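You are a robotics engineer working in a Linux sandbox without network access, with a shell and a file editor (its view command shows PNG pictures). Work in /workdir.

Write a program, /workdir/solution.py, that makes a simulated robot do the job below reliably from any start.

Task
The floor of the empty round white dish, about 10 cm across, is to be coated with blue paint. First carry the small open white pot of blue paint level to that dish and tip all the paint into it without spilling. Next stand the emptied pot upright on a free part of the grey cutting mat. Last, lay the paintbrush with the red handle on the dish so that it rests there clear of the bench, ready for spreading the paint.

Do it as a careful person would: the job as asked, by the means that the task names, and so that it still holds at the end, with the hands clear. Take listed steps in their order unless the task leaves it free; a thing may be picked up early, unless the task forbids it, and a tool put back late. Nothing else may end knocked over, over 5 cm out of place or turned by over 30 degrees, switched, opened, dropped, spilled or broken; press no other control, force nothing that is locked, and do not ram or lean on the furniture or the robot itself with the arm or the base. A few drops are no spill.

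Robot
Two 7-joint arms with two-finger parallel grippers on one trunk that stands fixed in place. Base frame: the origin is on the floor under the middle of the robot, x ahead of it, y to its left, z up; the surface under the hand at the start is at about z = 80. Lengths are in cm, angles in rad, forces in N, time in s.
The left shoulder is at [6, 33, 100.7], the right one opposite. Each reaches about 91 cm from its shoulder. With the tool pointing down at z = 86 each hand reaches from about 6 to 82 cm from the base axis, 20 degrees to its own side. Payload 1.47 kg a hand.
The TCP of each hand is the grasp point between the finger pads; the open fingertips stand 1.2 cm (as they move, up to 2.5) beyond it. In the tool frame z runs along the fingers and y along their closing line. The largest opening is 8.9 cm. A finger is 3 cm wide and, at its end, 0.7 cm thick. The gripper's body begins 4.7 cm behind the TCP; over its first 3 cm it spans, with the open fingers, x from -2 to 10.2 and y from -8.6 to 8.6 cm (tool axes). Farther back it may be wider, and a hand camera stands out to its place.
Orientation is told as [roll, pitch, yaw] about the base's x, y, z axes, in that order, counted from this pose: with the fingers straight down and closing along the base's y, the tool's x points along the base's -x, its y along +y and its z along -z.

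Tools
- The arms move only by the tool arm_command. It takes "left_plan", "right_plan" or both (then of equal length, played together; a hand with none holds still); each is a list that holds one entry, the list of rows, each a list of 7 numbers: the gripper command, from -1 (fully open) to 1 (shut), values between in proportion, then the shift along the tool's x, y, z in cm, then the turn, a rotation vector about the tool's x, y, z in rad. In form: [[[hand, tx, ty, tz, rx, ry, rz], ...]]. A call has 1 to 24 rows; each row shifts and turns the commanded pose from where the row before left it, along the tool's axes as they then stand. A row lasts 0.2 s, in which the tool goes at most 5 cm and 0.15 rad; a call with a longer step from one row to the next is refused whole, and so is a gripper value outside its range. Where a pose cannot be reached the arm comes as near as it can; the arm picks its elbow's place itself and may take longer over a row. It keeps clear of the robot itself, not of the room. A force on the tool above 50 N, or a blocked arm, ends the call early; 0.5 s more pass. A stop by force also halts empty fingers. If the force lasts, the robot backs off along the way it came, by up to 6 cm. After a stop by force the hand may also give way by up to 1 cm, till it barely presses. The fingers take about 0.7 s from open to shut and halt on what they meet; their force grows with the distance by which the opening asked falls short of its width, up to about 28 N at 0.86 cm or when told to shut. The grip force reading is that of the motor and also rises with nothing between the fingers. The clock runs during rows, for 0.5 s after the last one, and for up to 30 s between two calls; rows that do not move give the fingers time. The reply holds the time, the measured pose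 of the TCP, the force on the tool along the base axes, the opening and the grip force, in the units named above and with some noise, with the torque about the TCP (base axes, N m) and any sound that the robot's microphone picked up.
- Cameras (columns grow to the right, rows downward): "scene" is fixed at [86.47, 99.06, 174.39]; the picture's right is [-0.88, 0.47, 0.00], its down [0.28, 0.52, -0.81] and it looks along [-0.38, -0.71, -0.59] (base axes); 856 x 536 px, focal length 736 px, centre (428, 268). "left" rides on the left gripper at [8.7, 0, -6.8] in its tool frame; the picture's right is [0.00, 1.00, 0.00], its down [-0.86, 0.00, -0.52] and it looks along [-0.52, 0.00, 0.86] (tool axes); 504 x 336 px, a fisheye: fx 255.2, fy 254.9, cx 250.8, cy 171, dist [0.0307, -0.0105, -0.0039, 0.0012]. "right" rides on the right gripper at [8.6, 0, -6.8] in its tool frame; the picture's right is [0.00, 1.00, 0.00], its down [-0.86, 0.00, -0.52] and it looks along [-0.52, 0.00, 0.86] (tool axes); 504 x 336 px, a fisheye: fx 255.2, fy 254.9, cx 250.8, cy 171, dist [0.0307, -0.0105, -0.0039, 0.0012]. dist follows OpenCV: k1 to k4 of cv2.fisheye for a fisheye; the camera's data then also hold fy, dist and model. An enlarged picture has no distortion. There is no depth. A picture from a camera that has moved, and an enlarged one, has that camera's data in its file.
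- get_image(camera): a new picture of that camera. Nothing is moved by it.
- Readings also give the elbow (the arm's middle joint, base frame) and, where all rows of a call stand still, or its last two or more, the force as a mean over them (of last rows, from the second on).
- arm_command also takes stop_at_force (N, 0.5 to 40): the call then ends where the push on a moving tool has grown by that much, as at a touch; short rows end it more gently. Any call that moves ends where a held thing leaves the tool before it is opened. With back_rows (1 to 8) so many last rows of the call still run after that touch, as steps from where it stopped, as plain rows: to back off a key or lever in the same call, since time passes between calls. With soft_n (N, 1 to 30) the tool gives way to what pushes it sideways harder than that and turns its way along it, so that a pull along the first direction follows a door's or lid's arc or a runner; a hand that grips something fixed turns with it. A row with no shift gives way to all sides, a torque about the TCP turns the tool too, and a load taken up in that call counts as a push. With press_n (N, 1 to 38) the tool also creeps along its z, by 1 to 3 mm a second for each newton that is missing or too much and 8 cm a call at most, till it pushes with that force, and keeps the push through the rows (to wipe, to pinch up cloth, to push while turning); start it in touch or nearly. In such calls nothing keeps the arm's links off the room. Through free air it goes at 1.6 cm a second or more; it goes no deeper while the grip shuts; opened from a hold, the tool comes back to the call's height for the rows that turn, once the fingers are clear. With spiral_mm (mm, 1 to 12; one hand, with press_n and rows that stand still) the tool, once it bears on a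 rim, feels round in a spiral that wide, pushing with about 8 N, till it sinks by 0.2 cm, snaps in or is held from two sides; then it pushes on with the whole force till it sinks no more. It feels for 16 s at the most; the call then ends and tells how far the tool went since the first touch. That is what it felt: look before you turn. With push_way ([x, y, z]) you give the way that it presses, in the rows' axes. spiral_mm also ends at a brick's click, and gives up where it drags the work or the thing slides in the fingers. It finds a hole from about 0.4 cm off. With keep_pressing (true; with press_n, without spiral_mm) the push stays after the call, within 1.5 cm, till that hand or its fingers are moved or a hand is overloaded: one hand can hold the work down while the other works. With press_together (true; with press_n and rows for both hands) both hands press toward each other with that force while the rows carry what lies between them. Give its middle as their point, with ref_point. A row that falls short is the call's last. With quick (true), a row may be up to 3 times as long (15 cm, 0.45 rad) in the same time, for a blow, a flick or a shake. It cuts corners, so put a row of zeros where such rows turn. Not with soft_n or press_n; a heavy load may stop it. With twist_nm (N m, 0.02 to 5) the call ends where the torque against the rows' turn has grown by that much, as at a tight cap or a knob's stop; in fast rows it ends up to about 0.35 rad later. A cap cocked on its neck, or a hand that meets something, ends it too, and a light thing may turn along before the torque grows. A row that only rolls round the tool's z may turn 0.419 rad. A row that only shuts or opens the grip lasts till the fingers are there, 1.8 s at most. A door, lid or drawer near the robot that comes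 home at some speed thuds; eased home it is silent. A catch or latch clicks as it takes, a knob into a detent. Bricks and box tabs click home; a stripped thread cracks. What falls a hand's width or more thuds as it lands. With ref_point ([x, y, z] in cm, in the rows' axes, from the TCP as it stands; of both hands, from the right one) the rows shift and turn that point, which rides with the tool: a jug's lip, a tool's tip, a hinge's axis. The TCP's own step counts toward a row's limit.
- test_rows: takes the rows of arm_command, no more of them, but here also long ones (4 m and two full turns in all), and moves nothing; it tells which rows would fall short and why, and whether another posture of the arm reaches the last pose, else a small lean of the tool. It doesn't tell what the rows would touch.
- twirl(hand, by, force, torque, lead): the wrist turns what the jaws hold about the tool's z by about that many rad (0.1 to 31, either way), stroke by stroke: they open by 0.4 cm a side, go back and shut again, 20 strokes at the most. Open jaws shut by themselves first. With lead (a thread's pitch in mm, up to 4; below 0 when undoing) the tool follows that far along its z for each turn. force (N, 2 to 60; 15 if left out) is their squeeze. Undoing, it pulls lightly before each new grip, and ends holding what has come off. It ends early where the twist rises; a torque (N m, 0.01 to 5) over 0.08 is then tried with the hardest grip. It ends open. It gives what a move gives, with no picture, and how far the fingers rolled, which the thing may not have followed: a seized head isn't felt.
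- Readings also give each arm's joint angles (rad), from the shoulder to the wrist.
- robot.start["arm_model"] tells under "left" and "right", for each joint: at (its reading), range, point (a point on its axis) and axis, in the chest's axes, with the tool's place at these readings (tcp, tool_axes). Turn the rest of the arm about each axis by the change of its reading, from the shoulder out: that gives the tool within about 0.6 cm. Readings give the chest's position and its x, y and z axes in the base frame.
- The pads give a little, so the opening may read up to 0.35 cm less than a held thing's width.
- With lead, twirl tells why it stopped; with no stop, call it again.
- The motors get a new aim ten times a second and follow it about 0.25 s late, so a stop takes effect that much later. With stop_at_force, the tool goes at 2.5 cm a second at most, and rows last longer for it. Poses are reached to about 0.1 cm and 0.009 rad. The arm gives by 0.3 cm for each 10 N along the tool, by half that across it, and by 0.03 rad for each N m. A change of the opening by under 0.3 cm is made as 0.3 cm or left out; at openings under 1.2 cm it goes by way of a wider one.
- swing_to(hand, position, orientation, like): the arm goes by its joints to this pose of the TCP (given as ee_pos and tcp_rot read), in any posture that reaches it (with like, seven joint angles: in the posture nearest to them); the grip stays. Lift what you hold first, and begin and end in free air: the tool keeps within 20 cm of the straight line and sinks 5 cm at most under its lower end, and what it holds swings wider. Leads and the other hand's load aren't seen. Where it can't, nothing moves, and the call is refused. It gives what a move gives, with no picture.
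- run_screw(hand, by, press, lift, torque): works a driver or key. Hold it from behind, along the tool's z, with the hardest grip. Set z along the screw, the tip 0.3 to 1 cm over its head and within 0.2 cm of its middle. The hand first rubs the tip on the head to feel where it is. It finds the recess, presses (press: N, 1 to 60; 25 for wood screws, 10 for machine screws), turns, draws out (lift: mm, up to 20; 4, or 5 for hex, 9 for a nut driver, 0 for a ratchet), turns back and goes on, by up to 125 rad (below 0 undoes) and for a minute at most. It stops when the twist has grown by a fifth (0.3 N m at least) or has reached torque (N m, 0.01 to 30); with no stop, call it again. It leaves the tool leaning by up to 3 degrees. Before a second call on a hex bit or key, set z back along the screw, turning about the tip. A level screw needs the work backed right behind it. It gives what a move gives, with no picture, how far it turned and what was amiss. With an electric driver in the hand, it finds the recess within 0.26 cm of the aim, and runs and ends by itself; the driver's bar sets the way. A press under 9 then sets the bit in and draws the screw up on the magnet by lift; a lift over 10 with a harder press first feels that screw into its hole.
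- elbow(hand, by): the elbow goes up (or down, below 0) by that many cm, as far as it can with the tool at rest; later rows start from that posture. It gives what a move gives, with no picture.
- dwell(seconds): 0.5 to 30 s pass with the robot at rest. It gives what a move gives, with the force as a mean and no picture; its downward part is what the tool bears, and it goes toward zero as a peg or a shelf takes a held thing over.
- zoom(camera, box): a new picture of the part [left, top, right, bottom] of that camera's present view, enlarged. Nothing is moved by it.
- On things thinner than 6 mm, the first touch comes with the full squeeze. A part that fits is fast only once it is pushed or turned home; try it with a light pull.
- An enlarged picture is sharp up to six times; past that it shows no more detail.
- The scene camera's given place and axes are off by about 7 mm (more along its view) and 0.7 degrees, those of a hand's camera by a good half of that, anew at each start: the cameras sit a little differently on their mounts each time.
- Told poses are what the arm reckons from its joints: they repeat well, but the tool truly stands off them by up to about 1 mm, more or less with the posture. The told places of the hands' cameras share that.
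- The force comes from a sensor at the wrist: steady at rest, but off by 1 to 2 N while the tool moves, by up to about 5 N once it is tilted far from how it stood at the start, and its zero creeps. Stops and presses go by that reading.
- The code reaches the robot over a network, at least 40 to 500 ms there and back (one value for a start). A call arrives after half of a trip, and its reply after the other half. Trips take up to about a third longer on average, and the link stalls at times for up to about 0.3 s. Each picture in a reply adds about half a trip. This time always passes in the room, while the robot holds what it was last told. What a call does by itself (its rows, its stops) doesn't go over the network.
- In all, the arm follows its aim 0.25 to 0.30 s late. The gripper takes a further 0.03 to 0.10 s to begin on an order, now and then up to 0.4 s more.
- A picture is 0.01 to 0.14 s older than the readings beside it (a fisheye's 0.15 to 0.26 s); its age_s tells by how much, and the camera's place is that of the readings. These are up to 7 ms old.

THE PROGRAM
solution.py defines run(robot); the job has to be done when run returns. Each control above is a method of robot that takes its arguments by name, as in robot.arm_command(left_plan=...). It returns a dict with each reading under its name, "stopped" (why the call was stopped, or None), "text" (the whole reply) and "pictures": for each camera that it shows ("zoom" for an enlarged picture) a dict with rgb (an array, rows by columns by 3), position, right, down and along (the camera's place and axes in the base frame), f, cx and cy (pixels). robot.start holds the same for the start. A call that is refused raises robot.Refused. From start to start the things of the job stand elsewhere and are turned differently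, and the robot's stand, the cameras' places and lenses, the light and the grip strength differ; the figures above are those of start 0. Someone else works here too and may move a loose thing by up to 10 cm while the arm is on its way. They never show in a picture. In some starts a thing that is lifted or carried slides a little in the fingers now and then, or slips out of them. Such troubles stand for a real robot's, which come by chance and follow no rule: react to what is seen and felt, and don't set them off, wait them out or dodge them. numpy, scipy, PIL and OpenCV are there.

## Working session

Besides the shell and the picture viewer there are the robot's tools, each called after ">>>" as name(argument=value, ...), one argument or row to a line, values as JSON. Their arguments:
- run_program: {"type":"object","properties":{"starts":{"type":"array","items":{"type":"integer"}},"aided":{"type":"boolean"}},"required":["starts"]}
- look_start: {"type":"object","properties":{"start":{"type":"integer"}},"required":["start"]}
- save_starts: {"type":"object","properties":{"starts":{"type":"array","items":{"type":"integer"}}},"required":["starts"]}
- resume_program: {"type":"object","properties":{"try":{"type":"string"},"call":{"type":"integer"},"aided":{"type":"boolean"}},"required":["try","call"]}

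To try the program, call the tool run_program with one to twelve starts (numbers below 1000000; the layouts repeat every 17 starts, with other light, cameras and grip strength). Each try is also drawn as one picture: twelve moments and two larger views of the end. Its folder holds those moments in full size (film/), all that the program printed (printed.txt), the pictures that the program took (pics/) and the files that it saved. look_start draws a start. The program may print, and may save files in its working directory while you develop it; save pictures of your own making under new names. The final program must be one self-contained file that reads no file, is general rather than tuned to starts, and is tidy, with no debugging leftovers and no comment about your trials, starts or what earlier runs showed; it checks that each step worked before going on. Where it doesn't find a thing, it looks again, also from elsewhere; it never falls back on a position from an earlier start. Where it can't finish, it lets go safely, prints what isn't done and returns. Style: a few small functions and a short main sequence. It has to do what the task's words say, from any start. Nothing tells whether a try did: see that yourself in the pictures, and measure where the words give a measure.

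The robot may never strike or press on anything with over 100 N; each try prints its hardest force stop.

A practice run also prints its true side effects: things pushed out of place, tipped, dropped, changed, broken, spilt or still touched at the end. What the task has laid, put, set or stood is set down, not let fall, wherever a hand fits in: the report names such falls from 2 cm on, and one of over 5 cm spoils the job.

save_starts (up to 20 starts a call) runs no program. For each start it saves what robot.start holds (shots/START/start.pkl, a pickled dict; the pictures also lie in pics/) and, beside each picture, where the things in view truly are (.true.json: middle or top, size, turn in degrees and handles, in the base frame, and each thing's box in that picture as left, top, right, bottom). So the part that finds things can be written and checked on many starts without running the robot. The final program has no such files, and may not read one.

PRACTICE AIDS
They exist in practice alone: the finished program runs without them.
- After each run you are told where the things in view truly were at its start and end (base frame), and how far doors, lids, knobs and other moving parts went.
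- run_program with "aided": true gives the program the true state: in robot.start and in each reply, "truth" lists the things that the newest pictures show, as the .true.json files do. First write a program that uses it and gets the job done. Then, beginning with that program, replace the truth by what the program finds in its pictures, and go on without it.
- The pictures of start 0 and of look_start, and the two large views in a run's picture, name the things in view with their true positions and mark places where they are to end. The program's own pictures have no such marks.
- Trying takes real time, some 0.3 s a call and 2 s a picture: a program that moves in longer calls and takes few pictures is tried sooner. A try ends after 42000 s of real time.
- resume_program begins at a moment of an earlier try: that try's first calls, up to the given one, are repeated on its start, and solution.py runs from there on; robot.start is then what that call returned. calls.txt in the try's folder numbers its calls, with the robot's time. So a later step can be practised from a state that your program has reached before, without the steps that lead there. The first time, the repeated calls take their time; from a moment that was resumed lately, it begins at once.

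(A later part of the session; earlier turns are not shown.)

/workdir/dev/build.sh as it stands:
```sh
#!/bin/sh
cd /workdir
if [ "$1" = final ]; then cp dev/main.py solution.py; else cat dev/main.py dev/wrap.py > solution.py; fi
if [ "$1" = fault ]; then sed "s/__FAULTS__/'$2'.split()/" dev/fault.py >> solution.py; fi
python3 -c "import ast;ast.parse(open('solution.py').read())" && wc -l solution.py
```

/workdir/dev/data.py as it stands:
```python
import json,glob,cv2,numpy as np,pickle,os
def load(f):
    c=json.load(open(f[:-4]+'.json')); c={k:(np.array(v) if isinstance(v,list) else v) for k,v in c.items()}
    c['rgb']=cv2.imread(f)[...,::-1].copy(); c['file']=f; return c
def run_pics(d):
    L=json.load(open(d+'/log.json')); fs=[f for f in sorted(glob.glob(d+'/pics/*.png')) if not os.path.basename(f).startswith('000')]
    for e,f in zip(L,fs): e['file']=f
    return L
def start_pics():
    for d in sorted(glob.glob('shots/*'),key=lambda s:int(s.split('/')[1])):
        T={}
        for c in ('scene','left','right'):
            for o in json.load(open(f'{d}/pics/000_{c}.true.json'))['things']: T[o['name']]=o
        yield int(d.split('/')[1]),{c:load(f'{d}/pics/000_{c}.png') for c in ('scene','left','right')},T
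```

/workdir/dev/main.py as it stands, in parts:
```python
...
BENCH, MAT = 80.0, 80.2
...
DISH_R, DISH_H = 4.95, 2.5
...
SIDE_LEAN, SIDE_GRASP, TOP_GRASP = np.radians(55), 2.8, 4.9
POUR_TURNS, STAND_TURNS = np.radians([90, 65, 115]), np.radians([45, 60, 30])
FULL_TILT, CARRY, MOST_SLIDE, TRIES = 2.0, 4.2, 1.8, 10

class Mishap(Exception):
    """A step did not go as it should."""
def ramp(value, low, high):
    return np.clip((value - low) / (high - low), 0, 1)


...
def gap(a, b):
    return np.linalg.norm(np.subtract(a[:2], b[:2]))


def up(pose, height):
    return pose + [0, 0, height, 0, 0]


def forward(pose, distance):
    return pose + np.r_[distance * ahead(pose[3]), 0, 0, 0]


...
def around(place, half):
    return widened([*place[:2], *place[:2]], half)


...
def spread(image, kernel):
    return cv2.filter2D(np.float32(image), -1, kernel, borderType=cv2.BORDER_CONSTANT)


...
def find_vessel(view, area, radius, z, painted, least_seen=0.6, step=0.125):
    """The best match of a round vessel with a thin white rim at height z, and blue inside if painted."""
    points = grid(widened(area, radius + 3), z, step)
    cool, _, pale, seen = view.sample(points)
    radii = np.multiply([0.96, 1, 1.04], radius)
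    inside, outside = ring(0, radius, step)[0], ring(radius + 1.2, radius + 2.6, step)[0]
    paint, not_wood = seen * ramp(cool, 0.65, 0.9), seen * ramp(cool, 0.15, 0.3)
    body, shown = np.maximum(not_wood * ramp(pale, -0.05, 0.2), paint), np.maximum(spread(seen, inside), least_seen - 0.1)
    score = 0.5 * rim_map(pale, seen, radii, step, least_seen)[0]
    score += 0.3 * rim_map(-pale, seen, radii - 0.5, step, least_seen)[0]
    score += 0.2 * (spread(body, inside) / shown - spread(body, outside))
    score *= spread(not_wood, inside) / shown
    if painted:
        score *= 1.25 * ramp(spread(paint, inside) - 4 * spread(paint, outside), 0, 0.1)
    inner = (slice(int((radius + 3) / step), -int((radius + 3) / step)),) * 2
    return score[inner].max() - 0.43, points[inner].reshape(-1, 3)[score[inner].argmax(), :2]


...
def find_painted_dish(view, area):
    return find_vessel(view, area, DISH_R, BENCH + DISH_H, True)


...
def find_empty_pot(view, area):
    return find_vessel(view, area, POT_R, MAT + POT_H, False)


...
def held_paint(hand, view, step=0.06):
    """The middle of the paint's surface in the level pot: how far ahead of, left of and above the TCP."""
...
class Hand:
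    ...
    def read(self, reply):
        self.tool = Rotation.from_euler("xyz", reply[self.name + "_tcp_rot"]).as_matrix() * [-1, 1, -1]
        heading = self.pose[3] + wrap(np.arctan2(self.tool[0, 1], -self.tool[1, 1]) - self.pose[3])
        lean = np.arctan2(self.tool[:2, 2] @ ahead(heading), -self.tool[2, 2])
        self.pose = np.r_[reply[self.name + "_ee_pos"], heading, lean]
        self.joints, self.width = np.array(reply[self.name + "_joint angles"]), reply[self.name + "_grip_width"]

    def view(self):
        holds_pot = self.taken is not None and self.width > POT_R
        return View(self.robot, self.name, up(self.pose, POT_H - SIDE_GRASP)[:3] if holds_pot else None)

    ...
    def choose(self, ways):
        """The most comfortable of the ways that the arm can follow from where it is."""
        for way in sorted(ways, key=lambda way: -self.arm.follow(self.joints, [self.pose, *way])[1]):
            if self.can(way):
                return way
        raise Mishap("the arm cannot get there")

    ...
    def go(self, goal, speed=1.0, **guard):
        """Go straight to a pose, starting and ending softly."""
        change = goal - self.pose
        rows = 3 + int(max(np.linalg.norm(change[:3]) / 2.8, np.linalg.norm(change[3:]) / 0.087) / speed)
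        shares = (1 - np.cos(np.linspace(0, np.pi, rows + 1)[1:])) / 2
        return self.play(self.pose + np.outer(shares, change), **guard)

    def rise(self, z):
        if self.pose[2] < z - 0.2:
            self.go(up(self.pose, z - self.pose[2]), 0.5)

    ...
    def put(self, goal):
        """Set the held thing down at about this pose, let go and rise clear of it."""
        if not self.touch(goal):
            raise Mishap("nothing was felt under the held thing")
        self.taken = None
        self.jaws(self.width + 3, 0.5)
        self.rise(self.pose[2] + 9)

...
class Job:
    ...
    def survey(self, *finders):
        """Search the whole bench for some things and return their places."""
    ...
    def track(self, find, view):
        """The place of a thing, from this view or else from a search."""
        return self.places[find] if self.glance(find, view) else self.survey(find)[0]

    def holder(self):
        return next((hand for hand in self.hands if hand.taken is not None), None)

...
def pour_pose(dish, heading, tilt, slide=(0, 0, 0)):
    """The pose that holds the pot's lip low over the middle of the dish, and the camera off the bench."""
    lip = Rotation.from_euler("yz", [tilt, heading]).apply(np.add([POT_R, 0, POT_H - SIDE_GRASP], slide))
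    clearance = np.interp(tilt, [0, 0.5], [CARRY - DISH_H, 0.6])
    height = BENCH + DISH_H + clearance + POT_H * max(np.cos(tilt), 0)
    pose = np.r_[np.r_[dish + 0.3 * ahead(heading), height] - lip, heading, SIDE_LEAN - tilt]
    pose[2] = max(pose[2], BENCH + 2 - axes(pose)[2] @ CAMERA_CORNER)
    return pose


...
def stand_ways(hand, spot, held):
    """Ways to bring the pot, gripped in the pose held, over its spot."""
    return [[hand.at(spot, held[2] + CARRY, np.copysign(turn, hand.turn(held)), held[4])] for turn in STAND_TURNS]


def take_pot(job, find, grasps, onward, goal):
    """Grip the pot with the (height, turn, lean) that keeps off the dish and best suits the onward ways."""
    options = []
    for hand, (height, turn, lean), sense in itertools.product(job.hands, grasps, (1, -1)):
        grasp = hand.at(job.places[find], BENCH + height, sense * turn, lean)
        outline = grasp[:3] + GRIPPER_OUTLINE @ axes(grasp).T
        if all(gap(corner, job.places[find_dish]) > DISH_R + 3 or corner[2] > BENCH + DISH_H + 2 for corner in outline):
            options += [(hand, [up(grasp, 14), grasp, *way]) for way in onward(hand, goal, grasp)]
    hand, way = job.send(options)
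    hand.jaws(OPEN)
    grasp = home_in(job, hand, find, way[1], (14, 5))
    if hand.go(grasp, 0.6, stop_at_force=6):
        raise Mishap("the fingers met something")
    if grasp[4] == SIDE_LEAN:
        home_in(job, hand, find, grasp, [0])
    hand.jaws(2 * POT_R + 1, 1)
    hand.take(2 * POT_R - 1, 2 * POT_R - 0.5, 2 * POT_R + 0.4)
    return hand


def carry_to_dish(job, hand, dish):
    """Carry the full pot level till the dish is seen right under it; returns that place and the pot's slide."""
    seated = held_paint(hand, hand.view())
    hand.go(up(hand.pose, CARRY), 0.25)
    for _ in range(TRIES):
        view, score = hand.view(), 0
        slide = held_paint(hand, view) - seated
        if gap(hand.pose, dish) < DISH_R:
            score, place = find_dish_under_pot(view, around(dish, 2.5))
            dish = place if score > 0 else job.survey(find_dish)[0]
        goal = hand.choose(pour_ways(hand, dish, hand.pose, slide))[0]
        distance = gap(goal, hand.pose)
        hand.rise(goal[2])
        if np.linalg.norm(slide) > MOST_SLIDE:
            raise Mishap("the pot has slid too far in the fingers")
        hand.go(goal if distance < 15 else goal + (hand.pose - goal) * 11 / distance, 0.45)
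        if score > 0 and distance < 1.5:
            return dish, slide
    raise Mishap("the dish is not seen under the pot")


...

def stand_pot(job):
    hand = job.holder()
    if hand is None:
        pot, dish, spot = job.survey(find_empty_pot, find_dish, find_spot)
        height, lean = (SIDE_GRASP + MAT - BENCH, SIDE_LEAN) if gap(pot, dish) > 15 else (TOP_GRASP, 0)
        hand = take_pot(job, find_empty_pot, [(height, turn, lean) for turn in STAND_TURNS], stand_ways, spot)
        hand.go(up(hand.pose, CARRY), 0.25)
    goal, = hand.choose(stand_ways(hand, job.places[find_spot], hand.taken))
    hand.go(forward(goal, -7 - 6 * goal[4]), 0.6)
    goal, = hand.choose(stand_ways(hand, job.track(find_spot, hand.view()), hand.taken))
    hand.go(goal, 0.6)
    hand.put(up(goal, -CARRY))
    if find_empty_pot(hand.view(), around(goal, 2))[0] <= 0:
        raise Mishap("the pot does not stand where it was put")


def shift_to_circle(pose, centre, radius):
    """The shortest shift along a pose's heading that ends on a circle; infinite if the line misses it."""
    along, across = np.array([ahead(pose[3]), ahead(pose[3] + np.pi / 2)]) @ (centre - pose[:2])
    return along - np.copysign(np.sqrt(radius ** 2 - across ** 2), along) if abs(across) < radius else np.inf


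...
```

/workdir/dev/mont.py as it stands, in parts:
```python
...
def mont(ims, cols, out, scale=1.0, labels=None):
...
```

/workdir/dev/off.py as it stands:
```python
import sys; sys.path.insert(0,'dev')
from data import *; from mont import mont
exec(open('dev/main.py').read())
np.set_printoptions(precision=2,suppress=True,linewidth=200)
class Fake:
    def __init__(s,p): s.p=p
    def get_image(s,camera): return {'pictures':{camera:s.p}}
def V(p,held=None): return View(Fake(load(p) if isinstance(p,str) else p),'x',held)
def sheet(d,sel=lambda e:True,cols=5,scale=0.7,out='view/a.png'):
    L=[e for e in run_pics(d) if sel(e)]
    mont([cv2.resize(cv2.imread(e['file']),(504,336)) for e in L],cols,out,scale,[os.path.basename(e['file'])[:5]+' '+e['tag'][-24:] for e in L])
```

View /workdir/view/a.png

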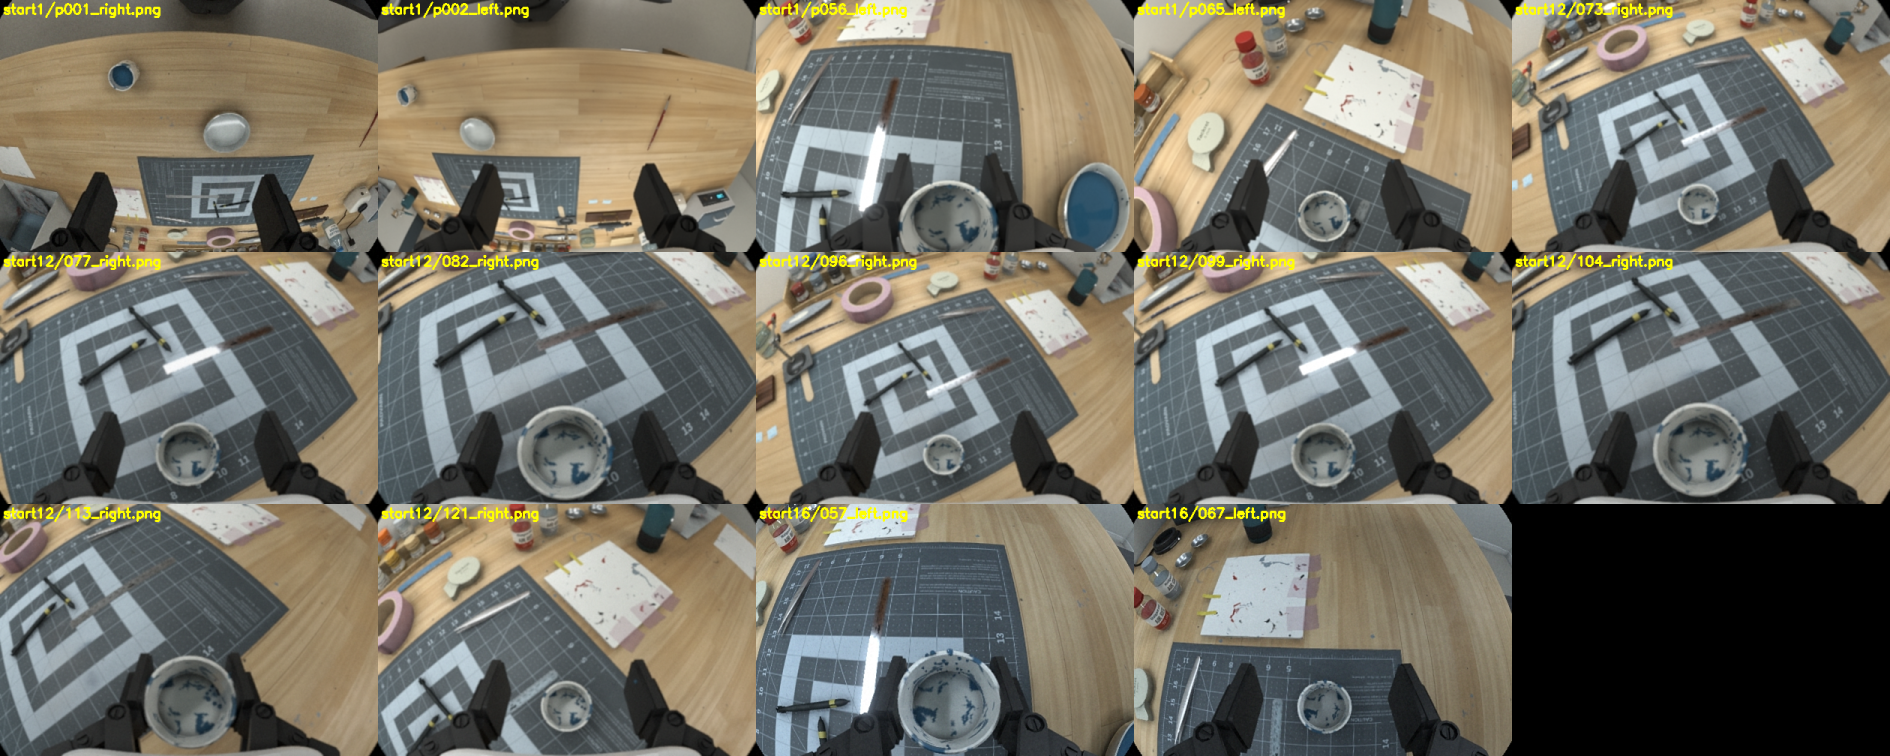

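```bash
cd /workdir; cat > /tmp/p.py <<'E'
s=open('dev/main.py').read()
def rep(a,b):
    global s
    assert s.count(a)==1,(s.count(a),a)
    s=s.replace(a,b)
def between(a,b,new):
    global s
    i=s.index(a); j=s.index(b,i)
    s=s[:i]+new+s[j:]
rep('''    body, shown = np.maximum(not_wood * ramp(pale, -0.05, 0.2), paint), np.maximum(spread(seen, inside), least_seen - 0.1)
''','''    body = np.maximum(not_wood * ramp(pale, -0.05, 0.2), paint)
    shown = np.maximum(spread(seen, inside), least_seen - 0.1)
''')
rep("[CARRY - DISH_H, 0.6]","[2.5, 0.6]")
rep("2.0, 4.2, 1.8, 10","2.0, 4.2, 1.8, 15")
rep('''        slide = held_paint(hand, view) - seated
        if gap(hand.pose, dish) < DISH_R:''','''        slide = held_paint(hand, view) - seated
        if np.linalg.norm(slide) > MOST_SLIDE:
            raise Mishap("the pot has slid too far in the fingers")
        if gap(hand.pose, dish) < DISH_R:''')
rep('''        hand.rise(goal[2])
        if np.linalg.norm(slide) > MOST_SLIDE:
            raise Mishap("the pot has slid too far in the fingers")
        hand.go(goal if distance < 15 else goal + (hand.pose - goal) * 11 / distance, 0.45)
''','''        if distance > 15:
            goal += (hand.pose - goal) * 11 / distance
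        else:
            hand.rise(goal[2])
        hand.go(goal, 0.45)
''')
rep("    if grasp[4] == SIDE_LEAN:\n","    if find is find_full_pot:\n")
between('def stand_pot(job):','def shift_to_circle','''def stand_pot(job):
    hand, spot = job.holder(), job.places[find_spot]
    if hand is None:
        pot, dish = job.survey(find_empty_pot, find_dish)
        height, lean = (SIDE_GRASP + MAT - BENCH, SIDE_LEAN) if gap(pot, dish) > 15 else (TOP_GRASP, 0)
        hand = take_pot(job, find_empty_pot, [(height, turn, lean) for turn in STAND_TURNS], stand_ways, spot)
        hand.go(up(hand.pose, CARRY), 0.25)
    goal, = hand.choose(stand_ways(hand, spot, hand.taken))
    if goal[4] > SIDE_LEAN / 2:
        hand.go(forward(goal, -15.5), 0.6)
        goal, = hand.choose(stand_ways(hand, job.track(find_spot, hand.view()), hand.taken))
    hand.go(goal, 0.6)
    hand.put(up(goal, -CARRY))
    if find_empty_pot(hand.view(), around(goal, 2))[0] <= 0:
        raise Mishap("the pot does not stand where it was put")


''')
open('dev/main.py','w').write(s)
E
python3 /tmp/p.py; awk 'length>120' dev/main.py
cat > /tmp/a.py <<'E'
exec(open('dev/off.py').read())
# margins of the final checks
S=[];B=[];P=[]
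for d in sorted(glob.glob('runs/0*')):
  if not os.path.exists(d+'/log.json') or d<'runs/009': continue
  for e in run_pics(d):
    h=e['hands'].get(e['cam'])
    if e['tag']=='stand_pot' and h[2]>6:
        S.append((round(find_empty_pot(V(e['file']),around(h[0],2))[0],2),d[5:],os.path.basename(e['file'])))
    if e['tag'] in('lay_brush','lay_brush/put_across') and h[2]<1:
        p=e['all']['white dish']['centre']
        if gap(p,h[0])<2: s,pl=find_painted_dish(V(e['file']),around(p,1.5)); P.append((round(s,2),round(gap(pl,p),1),d[5:]))
print(len(S),sorted(S)[:8]); print(len(P),sorted(P)[:6],max(p[1] for p in P))
E
python3 /tmp/a.py | sed 's/np.float[0-9]*//g;s/array//g'
```

```text
49 [((0.14), '011_start2', '100_right.png'), ((0.15), '012_start10', '119_right.png'), ((0.17), '014_start9', '088_right.png'), ((0.19), '012_start26', '124_right.png'), ((0.2), '012_start4', '244_right.png'), ((0.22), '014_start20', '128_right.png'), ((0.23), '011_start4', '181_right.png'), ((0.25), '011_start7', '118_right.png')]
57 [((0.04), (0.3), '010_start13'), ((0.04), (0.3), '016_start13'), ((0.06), (0.3), '015_start16'), ((0.06), (0.4), '014_start20'), ((0.07), (0.5), '011_start4'), ((0.09), (0.4), '011_start4')] 0.7
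```

```bash
cd /workdir; dev/build.sh final; sed -n 405,690p dev/main.py
```

```text
691 solution.py
        self.taken = self.pose

    def put(self, goal):
        """Set the held thing down at about this pose, let go and rise clear of it."""
        if not self.touch(goal):
            raise Mishap("nothing was felt under the held thing")
        self.taken = None
        self.jaws(self.width + 3, 0.5)
        self.rise(self.pose[2] + 9)

    def back_off(self):
        """Put back what the hand holds, open it and draw it back to where it sees the place."""
        if self.taken is not None:
            lift = max(self.pose[2] - self.taken[2], CARRY) + 0.5
            self.go(np.r_[self.pose[:2], self.taken[2] + lift, self.pose[3], self.taken[4]], 0.3)
            self.go(up(self.taken, lift), 0.4)
            self.put(self.taken)
        if self.pose[2] < BENCH + 14:
            self.jaws(min(self.width + 3, OPEN), 0.5)
            self.rise(BENCH + 14)
            self.go(self.pose - np.r_[6 * self.tool[:, 2], 0, 0])


# The job

class Job:
    """The robot's hands, and the places where things were last seen."""

    def __init__(self, robot):
        self.robot, self.hands = robot, [Hand(robot, "right"), Hand(robot, "left")]
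        self.places, self.poured = {}, False

    def views(self):
        """Sets of pictures: first without moving, then from other places."""
        yield [hand.view() for hand in self.hands]
        free = [hand for hand in self.hands if hand.taken is None]
        for hand in free:
            hand.park()
        yield [hand.view() for hand in free]
        yield [View(self.robot, "scene")]
        for hand, y in itertools.product(free if len(free) > 1 else [], (25, 0)):
            hand.swing(hand.at((36, y * hand.side), BENCH + 34, -2.4 * hand.side))
            view = hand.view()
            hand.park()
            yield [view]

    def survey(self, *finders):
        """Search the whole bench for some things and return their places."""
        best = {find: (0, None) for find in finders}
        for views in self.views():
            for find, view in itertools.product([find for find in finders if best[find][0] <= 0], views):
                sight = find(view, MAT_AREA if find is find_spot else WORK_AREA)
                best[find] = max(best[find], sight, key=lambda sight: sight[0])
            if all(score > 0 for score, _ in best.values()):
                self.places.update({find: place for find, (_, place) in best.items()})
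                return [place for _, place in best.values()]
        raise Mishap("not found: " + ", ".join(find.__name__[5:] for find in finders if best[find][0] <= 0))

    def glance(self, find, view):
        """Whether a thing is seen about where it last was; right there, a weak match will do."""
        (score, place), (nearby_score, nearby) = (find(view, around(self.places[find], half)) for half in (1.5, 12))
        if place is not None and score + 0.12 > max(nearby_score, 0):
            self.places[find] = place
        elif nearby_score > 0:
            self.places[find] = nearby
        else:
            return False
        return True

    def track(self, find, view):
        """The place of a thing, from this view or else from a search."""
        return self.places[find] if self.glance(find, view) else self.survey(find)[0]

    def holder(self):
        return next((hand for hand in self.hands if hand.taken is not None), None)

    def send(self, options):
        """Of some (hand, way) pairs, take the most comfortable one and bring that hand to its way's start."""
        comforts = [hand.arm.follow(hand.arm.posture(way[0]), way)[1] for hand, way in options]
        for hand, way in (options[i] for i in np.argsort(comforts)[::-1][:8] if comforts[i] > -0.3):
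            self.hands[1 - self.hands.index(hand)].park()
            hand.swing(way[0])
            if hand.can(way[1:]):
                return hand, way
        raise Mishap("no hand can get there")


def home_in(job, hand, find, goal, heights):
    """Come down on a thing in stages, aiming anew at each; returns the last aim."""
    for height in heights:
        hand.go(up(goal, height), 0.6)
        if not job.glance(find, hand.view()) or gap(job.places[find], goal) > 1.5 + height / 4:
            raise Mishap("the thing is not where it was seen")
        x, y, *direction = job.places[find]
        goal = np.r_[x, y, goal[2], goal[3] + (wrap(2 * (direction[0] - goal[3])) / 2 if direction else 0), goal[4]]
        hand.go(up(goal, height), 0.6)
    return goal


def pour_pose(dish, heading, tilt, slide=(0, 0, 0)):
    """The pose that holds the pot's lip low over the middle of the dish, and the camera off the bench."""
    lip = Rotation.from_euler("yz", [tilt, heading]).apply(np.add([POT_R, 0, POT_H - SIDE_GRASP], slide))
    clearance = np.interp(tilt, [0, 0.5], [2.5, 0.6])
    height = BENCH + DISH_H + clearance + POT_H * max(np.cos(tilt), 0)
    pose = np.r_[np.r_[dish + 0.3 * ahead(heading), height] - lip, heading, SIDE_LEAN - tilt]
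    pose[2] = max(pose[2], BENCH + 2 - axes(pose)[2] @ CAMERA_CORNER)
    return pose


def pour_ways(hand, dish, held, slide=(0, 0, 0)):
    """Ways to tip the pot over the dish, heading to the same side as in the pose held."""
    headings = [hand.at(dish, 0, np.copysign(turn, hand.turn(held)))[3] for turn in POUR_TURNS]
    return [[pour_pose(dish, heading, tilt, slide) for tilt in np.linspace(0, FULL_TILT, 5)] for heading in headings]


def stand_ways(hand, spot, held):
    """Ways to bring the pot, gripped in the pose held, over its spot."""
    return [[hand.at(spot, held[2] + CARRY, np.copysign(turn, hand.turn(held)), held[4])] for turn in STAND_TURNS]


def take_pot(job, find, grasps, onward, goal):
    """Grip the pot with the (height, turn, lean) that keeps off the dish and best suits the onward ways."""
    options = []
    for hand, (height, turn, lean), sense in itertools.product(job.hands, grasps, (1, -1)):
        grasp = hand.at(job.places[find], BENCH + height, sense * turn, lean)
        outline = grasp[:3] + GRIPPER_OUTLINE @ axes(grasp).T
        if all(gap(corner, job.places[find_dish]) > DISH_R + 3 or corner[2] > BENCH + DISH_H + 2 for corner in outline):
            options += [(hand, [up(grasp, 14), grasp, *way]) for way in onward(hand, goal, grasp)]
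    hand, way = job.send(options)
    hand.jaws(OPEN)
    grasp = home_in(job, hand, find, way[1], (14, 5))
    if hand.go(grasp, 0.6, stop_at_force=6):
        raise Mishap("the fingers met something")
    if find is find_full_pot:
        home_in(job, hand, find, grasp, [0])
    hand.jaws(2 * POT_R + 1, 1)
    hand.take(2 * POT_R - 1, 2 * POT_R - 0.5, 2 * POT_R + 0.4)
    return hand


def carry_to_dish(job, hand, dish):
    """Carry the full pot level till the dish is seen right under it; returns that place and the pot's slide."""
    seated = held_paint(hand, hand.view())
    hand.go(up(hand.pose, CARRY), 0.25)
    for _ in range(TRIES):
        view, score = hand.view(), 0
        slide = held_paint(hand, view) - seated
        if np.linalg.norm(slide) > MOST_SLIDE:
            raise Mishap("the pot has slid too far in the fingers")
        if gap(hand.pose, dish) < DISH_R:
            score, place = find_dish_under_pot(view, around(dish, 2.5))
            dish = place if score > 0 else job.survey(find_dish)[0]
        goal = hand.choose(pour_ways(hand, dish, hand.pose, slide))[0]
        distance = gap(goal, hand.pose)
        if distance > 15:
            goal += (hand.pose - goal) * 11 / distance
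        else:
            hand.rise(goal[2])
        hand.go(goal, 0.45)
        if score > 0 and distance < 1.5:
            return dish, slide
    raise Mishap("the dish is not seen under the pot")


def pour_paint(job):
    if job.poured:
        return
    _, dish, _ = job.survey(find_full_pot, find_dish, find_spot)
    hand = take_pot(job, find_full_pot, [(SIDE_GRASP, turn, SIDE_LEAN) for turn in POUR_TURNS], pour_ways, dish)
    dish, slide = carry_to_dish(job, hand, dish)
    path = [pour_pose(dish, hand.pose[3], tilt, slide) for tilt in np.linspace(0, FULL_TILT, 73)]
    hand.play(path[1:])
    job.robot.dwell(seconds=3)
    job.poured = True
    hand.play([up(pose, lift) for pose, lift in zip(path[-4::-3], np.sin(np.linspace(0, np.pi, 24)))])
    if holds_paint(hand.view(), hand.pose, hand.pose[2] + POT_H - SIDE_GRASP):
        job.poured = False
        raise Mishap("paint is left in the pot")


def stand_pot(job):
    hand, spot = job.holder(), job.places[find_spot]
    if hand is None:
        pot, dish = job.survey(find_empty_pot, find_dish)
        height, lean = (SIDE_GRASP + MAT - BENCH, SIDE_LEAN) if gap(pot, dish) > 15 else (TOP_GRASP, 0)
        hand = take_pot(job, find_empty_pot, [(height, turn, lean) for turn in STAND_TURNS], stand_ways, spot)
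        hand.go(up(hand.pose, CARRY), 0.25)
    goal, = hand.choose(stand_ways(hand, spot, hand.taken))
    if goal[4] > SIDE_LEAN / 2:
        hand.go(forward(goal, -15.5), 0.6)
        goal, = hand.choose(stand_ways(hand, job.track(find_spot, hand.view()), hand.taken))
    hand.go(goal, 0.6)
    hand.put(up(goal, -CARRY))
    if find_empty_pot(hand.view(), around(goal, 2))[0] <= 0:
        raise Mishap("the pot does not stand where it was put")


def shift_to_circle(pose, centre, radius):
    """The shortest shift along a pose's heading that ends on a circle; infinite if the line misses it."""
    along, across = np.array([ahead(pose[3]), ahead(pose[3] + np.pi / 2)]) @ (centre - pose[:2])
    return along - np.copysign(np.sqrt(radius ** 2 - across ** 2), along) if abs(across) < radius else np.inf


def reach_brush(job):
    """Bring a hand over the brush; returns it and the pose in which its fingertips straddle the middle."""
    brush, dish = job.survey(find_brush, find_painted_dish)
    options = []
    for hand, flip in itertools.product(job.hands, (0, np.pi)):
        turn = wrap(brush[2] + flip - hand.at(brush, 0, 0)[3])
        grasp = hand.at(brush, BENCH + FINGERTIP, turn)
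        options.append((hand, [up(grasp, 16), grasp, hand.at(dish, grasp[2] + DISH_H, turn)]))
    hand, way = job.send(options)
    hand.jaws(3.5)
    return hand, home_in(job, hand, find_brush, way[1], (16, 8))


def pinch_brush(hand, middle, raised, dish):
    """Pinch the brush clear of the dish or, if it lies on it, on the rim; returns how far off its middle."""
    shift, beyond = shift_to_circle(middle, dish, DISH_R + 3.2) if gap(middle, dish) < DISH_R + 3.2 else 0, 1.2
    if abs(shift) > 4.5 and abs(shift_to_circle(raised, dish, DISH_R)) < 7:
        middle, shift, beyond = raised, shift_to_circle(raised, dish, DISH_R), 0.05
    hand.go(up(forward(middle, shift), 3), 0.6)
    hand.touch(forward(middle, shift), beyond)
    hand.take(0, 0.3, 0.85)
    return shift


def put_across(job, hand, shift):
    """Carry the brush, held so far ahead of its middle, to the dish and lay it across the rim."""
    dish, z = job.places[find_painted_dish], max(BENCH + FINGERTIP + CARRY, hand.pose[2] + DISH_H + 0.5)
    hand.go(up(hand.pose, z - hand.pose[2]), 0.25)
    for _ in range(TRIES):
        hand.go(hand.at(dish, z, hand.turn(hand.taken)), 0.6)
        dish = job.track(find_painted_dish, hand.view())
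        if gap(dish, hand.pose) < 1:
            break
    goal = forward(np.r_[dish, z, hand.pose[3:]], shift)
    hand.go(goal, 0.6)
    hand.put(up(goal, BENCH + FINGERTIP + DISH_H - z))
    hand.go(forward(hand.pose, -shift))


def see_at_rim(job, hand):
    """Where the middle of the brush under the hand is if it lies at the height of the rim, and the dish."""
    view = hand.view()
    job.glance(find_painted_dish, view)
    score, brush = find_handle(view, around(hand.pose, 6), BENCH + DISH_H)
    return brush[:2] if score > 0 else np.full(2, np.nan), job.places[find_painted_dish]


def lay_brush(job):
    hand, middle = reach_brush(job)
    brush, dish = see_at_rim(job, hand)
    if not gap(brush, dish) < 2.5:
        put_across(job, hand, pinch_brush(hand, middle, np.r_[brush, up(middle, DISH_H)[2:]], dish))
        if not gap(*see_at_rim(job, hand)) < 2.5:
            raise Mishap("the brush does not lie across the dish")


def clear_hands(job):
    for hand in job.hands:
        hand.park()


def succeeds(job, step):
    """Do a step; after a mishap, back off and begin it anew from what is then seen."""
    for _ in range(TRIES):
        try:
            step(job)
            return True
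        except (Mishap, job.robot.Refused) as mishap:
            print(f"{step.__name__}: {mishap}")
        for hand in job.hands:
            try:
                hand.back_off()
            except (Mishap, job.robot.Refused) as mishap:
                print(f"backing off: {mishap}")
    return False


def run(robot):
    job = Job(robot)
    steps = [pour_paint, stand_pot, lay_brush]
    while steps and succeeds(job, steps[0]):
        steps.pop(0)
    succeeds(job, clear_hands)
```

>>> run_program(
  starts=[107,108,109,110,111,112,113,114,115,116,117,118],
)

```text
start 107: the program ran to its end; ended at 140 s after 83 calls; force stops 0; side effects: none; picture: runs/017_start107/film.png
truly, at the start (base frame, cm): blue paint pot middle [34.9, -11.9, 82.0], turned -43.0 degrees; white dish middle [33.9, 20.7, 81.2], turned -36.0 degrees; cutting mat top [69.0, 0.0, 80.2], turned -90.0 degrees; red paintbrush middle [38.3, 40.9, 80.3], turned -14.0 degrees
truly, at the end (base frame, cm): blue paint pot middle [61.3, -18.0, 82.2], turned -8.0 degrees; white dish middle [33.9, 20.7, 81.2], turned -36.0 degrees; cutting mat top [69.0, 0.0, 80.2], turned -90.0 degrees; red paintbrush middle [33.8, 20.7, 82.8], turned -52.0 degrees
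truly, parts that move: tweezers leg turns from 4 (shut) to 0 (open) degrees: 4.2 at the start, 4.2 to 4.2 on the way, 4.2 at the end; holder arm turns from -100 (shut) to 100 (open) degrees: 0 at the start, 0 to 0 on the way, 0 at the end; mixer power button slides from 0 (shut) to 2 (open) mm: -0 at the start, -0 to -0 on the way, -0 at the end
Done.

start 108: the program ran to its end; ended at 261 s after 146 calls; force stops 0; side effects: none; picture: runs/017_start108/film.png
truly, at the start (base frame, cm): blue paint pot middle [30.4, -25.1, 82.0], turned -98.0 degrees; white dish middle [40.6, 2.9, 81.2], turned -80.0 degrees; cutting mat top [69.0, -5.0, 80.2], turned -90.0 degrees; red paintbrush middle [51.5, 16.6, 80.3], turned -91.0 degrees; lilac tape piece middle [66.2, -33.1, 80.7], its own corners [[64.0, -31.4, 81.3], [64.1, -35.0, 81.2], [68.6, -34.8, 80.6], [68.4, -31.2, 80.6]], 100% lying open; steel rule middle [68.5, -15.0, 80.2], turned -90.0 degrees; lilac tape piece middle [66.3, -38.0, 80.7], its own corners [[64.3, -36.1, 81.2], [64.0, -39.7, 81.3], [68.5, -40.0, 80.6], [68.7, -36.4, 80.6]], 100% lying open; lilac tape piece middle [66.1, -42.8, 80.7], its own corners [[63.9, -41.1, 81.3], [64.0, -44.7, 81.3], [68.5, -44.5, 80.6], [68.3, -40.9, 80.6]], 100% lying open
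truly, at the end (base frame, cm): blue paint pot middle [61.3, -20.7, 82.2], turned -64.0 degrees; white dish middle [40.6, 2.9, 81.2], turned -80.0 degrees; cutting mat top [69.0, -5.0, 80.2], turned -90.0 degrees; red paintbrush middle [40.7, 3.1, 82.8], turned -111.0 degrees
truly, parts that move: tweezers leg turns from 4 (shut) to 0 (open) degrees: 4.2 at the start, 4.2 to 4.2 on the way, 4.2 at the end; holder arm turns from -100 (shut) to 100 (open) degrees: 0 at the start, 0 to 0 on the way, 0 at the end; holder clip turns from 0 (shut) to 26 (open) degrees: -0 at the start, -0 to -0 on the way, -0 at the end; mixer power button slides from 0 (shut) to 2 (open) mm: -0 at the start, -0 to -0 on the way, -0 at the end
pour_paint: the thing slipped out of the fingers
pour_paint: the pot has slid too far in the fingers
Done.

start 109: the program ran to its end; ended at 195 s after 104 calls; force stops 0; side effects: none; picture: runs/017_start109/film.png
truly, at the start (base frame, cm): blue paint pot middle [44.7, -19.7, 82.0], turned -166.0 degrees; white dish middle [32.1, -15.8, 81.2], turned -46.0 degrees; cutting mat top [69.0, -5.0, 80.2], turned -90.0 degrees; red paintbrush middle [45.7, 14.7, 80.3], turned 52.0 degrees; model torpedo middle [72.2, -1.8, 80.6], turned -77.0 degrees; model torpedo middle [75.0, -7.3, 80.6], turned -165.0 degrees; steel rule middle [68.5, -14.9, 80.2], turned -90.0 degrees; decal middle [74.0, 24.5, 80.1], its own corners [[72.9, 25.9, 80.2], [73.2, 22.9, 80.2], [75.2, 23.1, 80.0], [74.9, 26.1, 80.0]], 100% lying open
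truly, at the end (base frame, cm): blue paint pot middle [61.3, -21.1, 82.2], turned 161.0 degrees; white dish middle [32.1, -15.8, 81.2], turned -46.0 degrees; cutting mat top [69.0, -5.0, 80.2], turned -90.0 degrees; red paintbrush middle [31.9, -15.5, 82.8], turned 15.0 degrees
truly, parts that move: tweezers leg turns from 4 (shut) to 0 (open) degrees: 4.2 at the start, 4.2 to 4.2 on the way, 4.2 at the end; airbrush trigger slides from 0 (shut) to 4 (open) mm: -0 at the start, -0 to -0 on the way, -0 at the end; airbrush power button slides from 0 (shut) to 2 (open) mm: -0 at the start, -0 to -0 on the way, -0 at the end; holder arm turns from -100 (shut) to 100 (open) degrees: 0 at the start, 0 to 0 on the way, 0 at the end
stand_pot: the thing slipped out of the fingers
Done.

start 110: the program ran to its end; ended at 138 s after 82 calls; force stops 0; side effects: none; picture: runs/017_start110/film.png
truly, at the start (base frame, cm): blue paint pot middle [29.4, -31.7, 82.0], turned -155.0 degrees; white dish middle [27.9, -9.0, 81.2], turned -112.0 degrees; cutting mat top [64.0, 0.0, 80.2], turned -90.0 degrees; red paintbrush middle [34.3, 41.3, 80.3], turned -145.0 degrees; lilac tape piece middle [61.2, -28.1, 80.7], its own corners [[59.0, -26.4, 81.3], [59.1, -30.0, 81.2], [63.6, -29.8, 80.6], [63.4, -26.2, 80.6]], 100% lying open; lilac tape piece middle [61.3, -33.0, 80.7], its own corners [[59.3, -31.1, 81.2], [59.0, -34.7, 81.3], [63.5, -35.0, 80.6], [63.7, -31.4, 80.6]], 100% lying open; lilac tape piece middle [61.1, -37.8, 80.7], its own corners [[58.9, -36.1, 81.3], [59.0, -39.7, 81.3], [63.5, -39.5, 80.6], [63.3, -35.9, 80.6]], 100% lying open; steel rule middle [63.5, -10.0, 80.2], turned -90.0 degrees; airbrush trigger middle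 [71.0, -45.8, 94.3], slid to -0.0 (shut 0.0, open 0.4); white tile top [68.5, -32.8, 80.6], turned -90.0 degrees
truly, at the end (base frame, cm): blue paint pot middle [56.6, -16.4, 82.2], turned 159.0 degrees; white dish middle [27.9, -9.0, 81.2], turned -112.0 degrees; cutting mat top [64.0, 0.0, 80.2], turned -90.0 degrees; red paintbrush middle [28.2, -9.3, 82.8], turned 136.0 degrees; airbrush trigger middle [71.0, -45.8, 94.3], slid to -0.0 (shut 0.0, open 0.4); lilac tape piece middle [61.1, -37.8, 80.7], its own corners [[58.9, -36.1, 81.3], [59.0, -39.7, 81.3], [63.5, -39.5, 80.6], [63.3, -35.9, 80.6]], 100% lying open; airbrush power button middle [68.6, -46.4, 86.6], slid to -0.0 (shut 0.0, open 0.2)
truly, parts that move: airbrush trigger slides from 0 (shut) to 4 (open) mm: -0 at the start, -0 to -0 on the way, -0 at the end; mixer power button slides from 0 (shut) to 2 (open) mm: -0 at the start, -0 to -0 on the way, -0 at the end; tweezers leg turns from 4 (shut) to 0 (open) degrees: 4.2 at the start, 4.2 to 4.2 on the way, 4.2 at the end; airbrush power button slides from 0 (shut) to 2 (open) mm: -0 at the start, -0 to -0 on the way, -0 at the end
Done.

start 111: the program ran to its end; ended at 163 s after 83 calls; force stops 0; side effects: none; picture: runs/017_start111/film.png
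truly, at the start (base frame, cm): blue paint pot middle [29.4, -10.1, 82.0], turned -129.0 degrees; white dish middle [42.9, -6.8, 81.2], turned 120.0 degrees; cutting mat top [69.0, 5.0, 80.2], turned -90.0 degrees; red paintbrush middle [47.7, 25.5, 80.3], turned -98.0 degrees
truly, at the end (base frame, cm): blue paint pot middle [60.9, -11.9, 82.2], turned -86.0 degrees; white dish middle [42.9, -6.8, 81.2], turned 120.0 degrees; cutting mat top [69.0, 5.0, 80.2], turned -90.0 degrees; red paintbrush middle [43.7, -6.6, 82.8], turned -133.0 degrees
truly, parts that move: tweezers leg turns from 4 (shut) to 0 (open) degrees: 4.2 at the start, 4.2 to 4.2 on the way, 4.2 at the end; holder arm turns from -100 (shut) to 100 (open) degrees: 0 at the start, 0 to 0 on the way, 0 at the end; holder clip turns from 0 (shut) to 26 (open) degrees: -0 at the start, -0 to -0 on the way, -0 at the end
Done.

start 112: the program ran to its end; ended at 145 s after 83 calls; force stops 0; side effects: none; picture: runs/017_start112/film.png
truly, at the start (base frame, cm): blue paint pot middle [32.4, -20.2, 82.0], turned -101.0 degrees; white dish middle [46.9, -7.6, 81.2], turned 0.0 degrees; cutting mat top [69.0, -5.0, 80.2], turned -90.0 degrees; red paintbrush middle [44.7, 26.0, 80.3], turned -112.0 degrees
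truly, at the end (base frame, cm): blue paint pot middle [61.9, -21.7, 82.2], turned -62.0 degrees; white dish middle [46.9, -7.6, 81.2], turned 0.0 degrees; cutting mat top [69.0, -5.0, 80.2], turned -90.0 degrees; red paintbrush middle [47.1, -7.0, 82.8], turned -145.0 degrees
truly, parts that move: tweezers leg turns from 4 (shut) to 0 (open) degrees: 4.2 at the start, 4.2 to 4.2 on the way, 4.2 at the end; holder arm turns from -100 (shut) to 100 (open) degrees: 0 at the start, 0 to 0 on the way, 0 at the end; mixer power button slides from 0 (shut) to 2 (open) mm: -0 at the start, -0 to -0 on the way, -0 at the end
Done.

start 113: the program ran to its end; ended at 159 s after 83 calls; force stops 0; side effects: none; picture: runs/017_start113/film.png
truly, at the start (base frame, cm): blue paint pot middle [48.5, -36.9, 82.0], turned 161.0 degrees; white dish middle [32.1, -14.8, 81.2], turned 20.0 degrees; cutting mat top [69.0, 0.0, 80.2], turned -90.0 degrees; red paintbrush middle [45.3, 1.7, 80.3], turned 97.0 degrees
truly, at the end (base frame, cm): blue paint pot middle [60.3, -16.4, 82.2], turned -172.0 degrees; white dish middle [32.1, -14.8, 81.2], turned 20.0 degrees; cutting mat top [69.0, 0.0, 80.2], turned -90.0 degrees; red paintbrush middle [32.1, -15.4, 82.8], turned 74.0 degrees
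truly, parts that move: airbrush trigger slides from 0 (shut) to 4 (open) mm: -0 at the start, -0 to -0 on the way, -0 at the end; tweezers leg turns from 4 (shut) to 0 (open) degrees: 4.2 at the start, 4.2 to 4.2 on the way, 4.2 at the end; airbrush power button slides from 0 (shut) to 2 (open) mm: -0 at the start, -0 to -0 on the way, -0 at the end
Done.

start 114: the program ran to its end; ended at 167 s after 83 calls; force stops 0; side effects: none; picture: runs/017_start114/film.png
truly, at the start (base frame, cm): blue paint pot middle [31.7, 5.9, 82.0], turned -8.0 degrees; white dish middle [32.1, 21.7, 81.2], turned -155.0 degrees; cutting mat top [69.0, 5.0, 80.2], turned -90.0 degrees; red paintbrush middle [43.4, 47.7, 80.3], turned -103.0 degrees; steel rule middle [68.5, -5.0, 80.2], turned -90.0 degrees; model torpedo middle [72.2, 8.2, 80.6], turned -77.0 degrees; model torpedo middle [75.0, 2.7, 80.6], turned -165.0 degrees; lilac tape piece middle [66.2, -23.1, 80.7], its own corners [[64.0, -21.4, 81.3], [64.1, -25.0, 81.2], [68.6, -24.8, 80.6], [68.4, -21.2, 80.6]], 100% lying open
truly, at the end (base frame, cm): blue paint pot middle [61.3, -11.4, 82.2], turned 46.0 degrees; white dish middle [32.1, 21.7, 81.2], turned -155.0 degrees; cutting mat top [69.0, 5.0, 80.2], turned -90.0 degrees; red paintbrush middle [32.6, 22.1, 82.8], turned -149.0 degrees
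truly, parts that move: tweezers leg turns from 4 (shut) to 0 (open) degrees: 4.2 at the start, 4.2 to 4.2 on the way, 4.2 at the end; mixer power button slides from 0 (shut) to 2 (open) mm: -0 at the start, -0 to -0 on the way, -0 at the end
Done.

start 115: the program ran to its end; ended at 306 s after 162 calls; force stops 0; side effects: none; picture: runs/017_start115/film.png
truly, at the start (base frame, cm): blue paint pot middle [46.7, -8.8, 82.0], turned 39.0 degrees; white dish middle [30.5, -14.6, 81.2], turned -54.0 degrees; cutting mat top [69.0, 5.0, 80.2], turned -90.0 degrees; red paintbrush middle [40.9, 28.9, 80.3], turned -22.0 degrees
truly, at the end (base frame, cm): blue paint pot middle [61.3, 20.0, 82.2], turned 67.0 degrees; white dish middle [30.5, -14.6, 81.2], turned -54.0 degrees; cutting mat top [69.0, 5.0, 80.2], turned -90.0 degrees; red paintbrush middle [30.9, -14.3, 82.8], turned -78.0 degrees
truly, parts that move: tweezers leg turns from 4 (shut) to 0 (open) degrees: 4.2 at the start, 4.2 to 4.2 on the way, 4.2 at the end; airbrush trigger slides from 0 (shut) to 4 (open) mm: -0 at the start, -0 to -0 on the way, -0 at the end; holder arm turns from -100 (shut) to 100 (open) degrees: 0 at the start, 0 to 0 on the way, 0 at the end; holder clip turns from 0 (shut) to 26 (open) degrees: -0 at the start, -0 to -0 on the way, -0 at the end
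pour_paint: the pot has slid too far in the fingers
stand_pot: the thing slipped out of the fingers
stand_pot: the thing slipped out of the fingers
Done.

start 116: the program ran to its end; ended at 153 s after 84 calls; force stops 0; side effects: none; picture: runs/017_start116/film.png
truly, at the start (base frame, cm): blue paint pot middle [43.3, -38.8, 82.0], turned -147.0 degrees; white dish middle [32.9, -11.6, 81.2], turned -107.0 degrees; cutting mat top [64.0, 0.0, 80.2], turned -90.0 degrees; red paintbrush middle [45.2, 38.0, 80.3], turned -2.0 degrees; lilac tape piece middle [61.2, -28.1, 80.7], its own corners [[59.0, -26.4, 81.3], [59.1, -30.0, 81.2], [63.6, -29.8, 80.6], [63.4, -26.2, 80.6]], 100% lying open; steel rule middle [63.5, -10.0, 80.2], turned -90.0 degrees; lilac tape piece middle [61.3, -33.0, 80.7], its own corners [[59.3, -31.1, 81.2], [59.0, -34.7, 81.3], [63.5, -35.0, 80.6], [63.7, -31.4, 80.6]], 100% lying open
truly, at the end (base frame, cm): blue paint pot middle [56.2, -16.5, 82.2], turned -156.0 degrees; white dish middle [32.9, -11.6, 81.2], turned -107.0 degrees; cutting mat top [64.0, 0.0, 80.2], turned -90.0 degrees; red paintbrush middle [32.7, -11.4, 82.8], turned -68.0 degrees; airbrush trigger middle [71.0, -45.8, 94.3], slid to -0.0 (shut 0.0, open 0.4); lilac tape piece middle [61.1, -37.8, 80.7], its own corners [[58.9, -36.1, 81.3], [59.0, -39.7, 81.3], [63.5, -39.5, 80.6], [63.3, -35.9, 80.6]], 100% lying open; mixer power button middle [67.3, 58.2, 84.2], slid to -0.0 (shut 0.0, open 0.2)
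truly, parts that move: mixer power button slides from 0 (shut) to 2 (open) mm: -0 at the start, -0 to -0 on the way, -0 at the end; airbrush trigger slides from 0 (shut) to 4 (open) mm: -0 at the start, -0 to -0 on the way, -0 at the end; tweezers leg turns from 4 (shut) to 0 (open) degrees: 4.2 at the start, 4.2 to 4.2 on the way, 4.2 at the end; airbrush power button slides from 0 (shut) to 2 (open) mm: -0 at the start, -0 to -0 on the way, -0 at the end; holder arm turns from -100 (shut) to 100 (open) degrees: 0 at the start, 0 to 0 on the way, 0 at the end
Done.

start 117: the program ran to its end; ended at 151 s after 83 calls; force stops 0; side effects: none; picture: runs/017_start117/film.png
truly, at the start (base frame, cm): blue paint pot middle [42.3, 4.1, 82.0], turned -163.0 degrees; white dish middle [43.6, 24.7, 81.2], turned -82.0 degrees; cutting mat top [69.0, 5.0, 80.2], turned -90.0 degrees; red paintbrush middle [39.0, 47.0, 80.3], turned 151.0 degrees
truly, at the end (base frame, cm): blue paint pot middle [61.3, -10.9, 82.2], turned 178.0 degrees; white dish middle [43.6, 24.7, 81.2], turned -82.0 degrees; cutting mat top [69.0, 5.0, 80.2], turned -90.0 degrees; red paintbrush middle [43.3, 24.6, 82.8], turned 116.0 degrees
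truly, parts that move: tweezers leg turns from 4 (shut) to 0 (open) degrees: 4.2 at the start, 4.2 to 4.2 on the way, 4.2 at the end; holder arm turns from -100 (shut) to 100 (open) degrees: 0 at the start, 0 to 0 on the way, 0 at the end; airbrush power button slides from 0 (shut) to 2 (open) mm: -0 at the start, -0 to -0 on the way, -0 at the end; mixer power button slides from 0 (shut) to 2 (open) mm: -0 at the start, -0 to -0 on the way, -0 at the end
Done.

start 118: the program ran to its end; ended at 132 s after 79 calls; force stops 0; side effects: none; picture: runs/017_start118/film.png
truly, at the start (base frame, cm): blue paint pot middle [38.3, -17.7, 82.0], turned -167.0 degrees; white dish middle [40.5, 0.1, 81.2], turned 131.0 degrees; cutting mat top [69.0, -5.0, 80.2], turned -90.0 degrees; red paintbrush middle [44.0, 16.9, 80.3], turned -36.0 degrees
truly, at the end (base frame, cm): blue paint pot middle [60.9, -22.7, 82.2], turned -140.0 degrees; white dish middle [40.5, 0.1, 81.2], turned 131.0 degrees; cutting mat top [69.0, -5.0, 80.2], turned -90.0 degrees; red paintbrush middle [40.1, 0.3, 82.8], turned -56.0 degrees
truly, parts that move: tweezers leg turns from 4 (shut) to 0 (open) degrees: 4.2 at the start, 4.2 to 4.2 on the way, 4.2 at the end; holder arm turns from -100 (shut) to 100 (open) degrees: 0 at the start, 0 to 0 on the way, 0 at the end; airbrush trigger slides from 0 (shut) to 4 (open) mm: -0 at the start, -0 to -0 on the way, -0 at the end
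Done.
```

```bash
cd /workdir; cat > dev/ends.py <<'E'
import sys; exec(open('dev/off.py').read())
ims=[];lab=[]
for d in sorted(glob.glob(f'runs/{sys.argv[1]}_*')):
    fs=sorted(glob.glob(d+'/pics/*.png')); pot=None
    for f in fs[3:]:
        c=load(f)
        if 'scene' not in f and 55<c['position'][0] and 100<c['position'][2]<105 and c['along'][2]<-0.7 and c['along'][0]>-0.35: pot=f
    for f in (pot,fs[-1]):
        im=cv2.imread(f) if f else np.zeros((336,504,3),np.uint8); ims.append(im[:, 84:420]); lab.append(d[14:])
mont(ims,8,'view/a.png',0.68,lab)
E
python3 dev/ends.py 017
```

```text
(no output)
```

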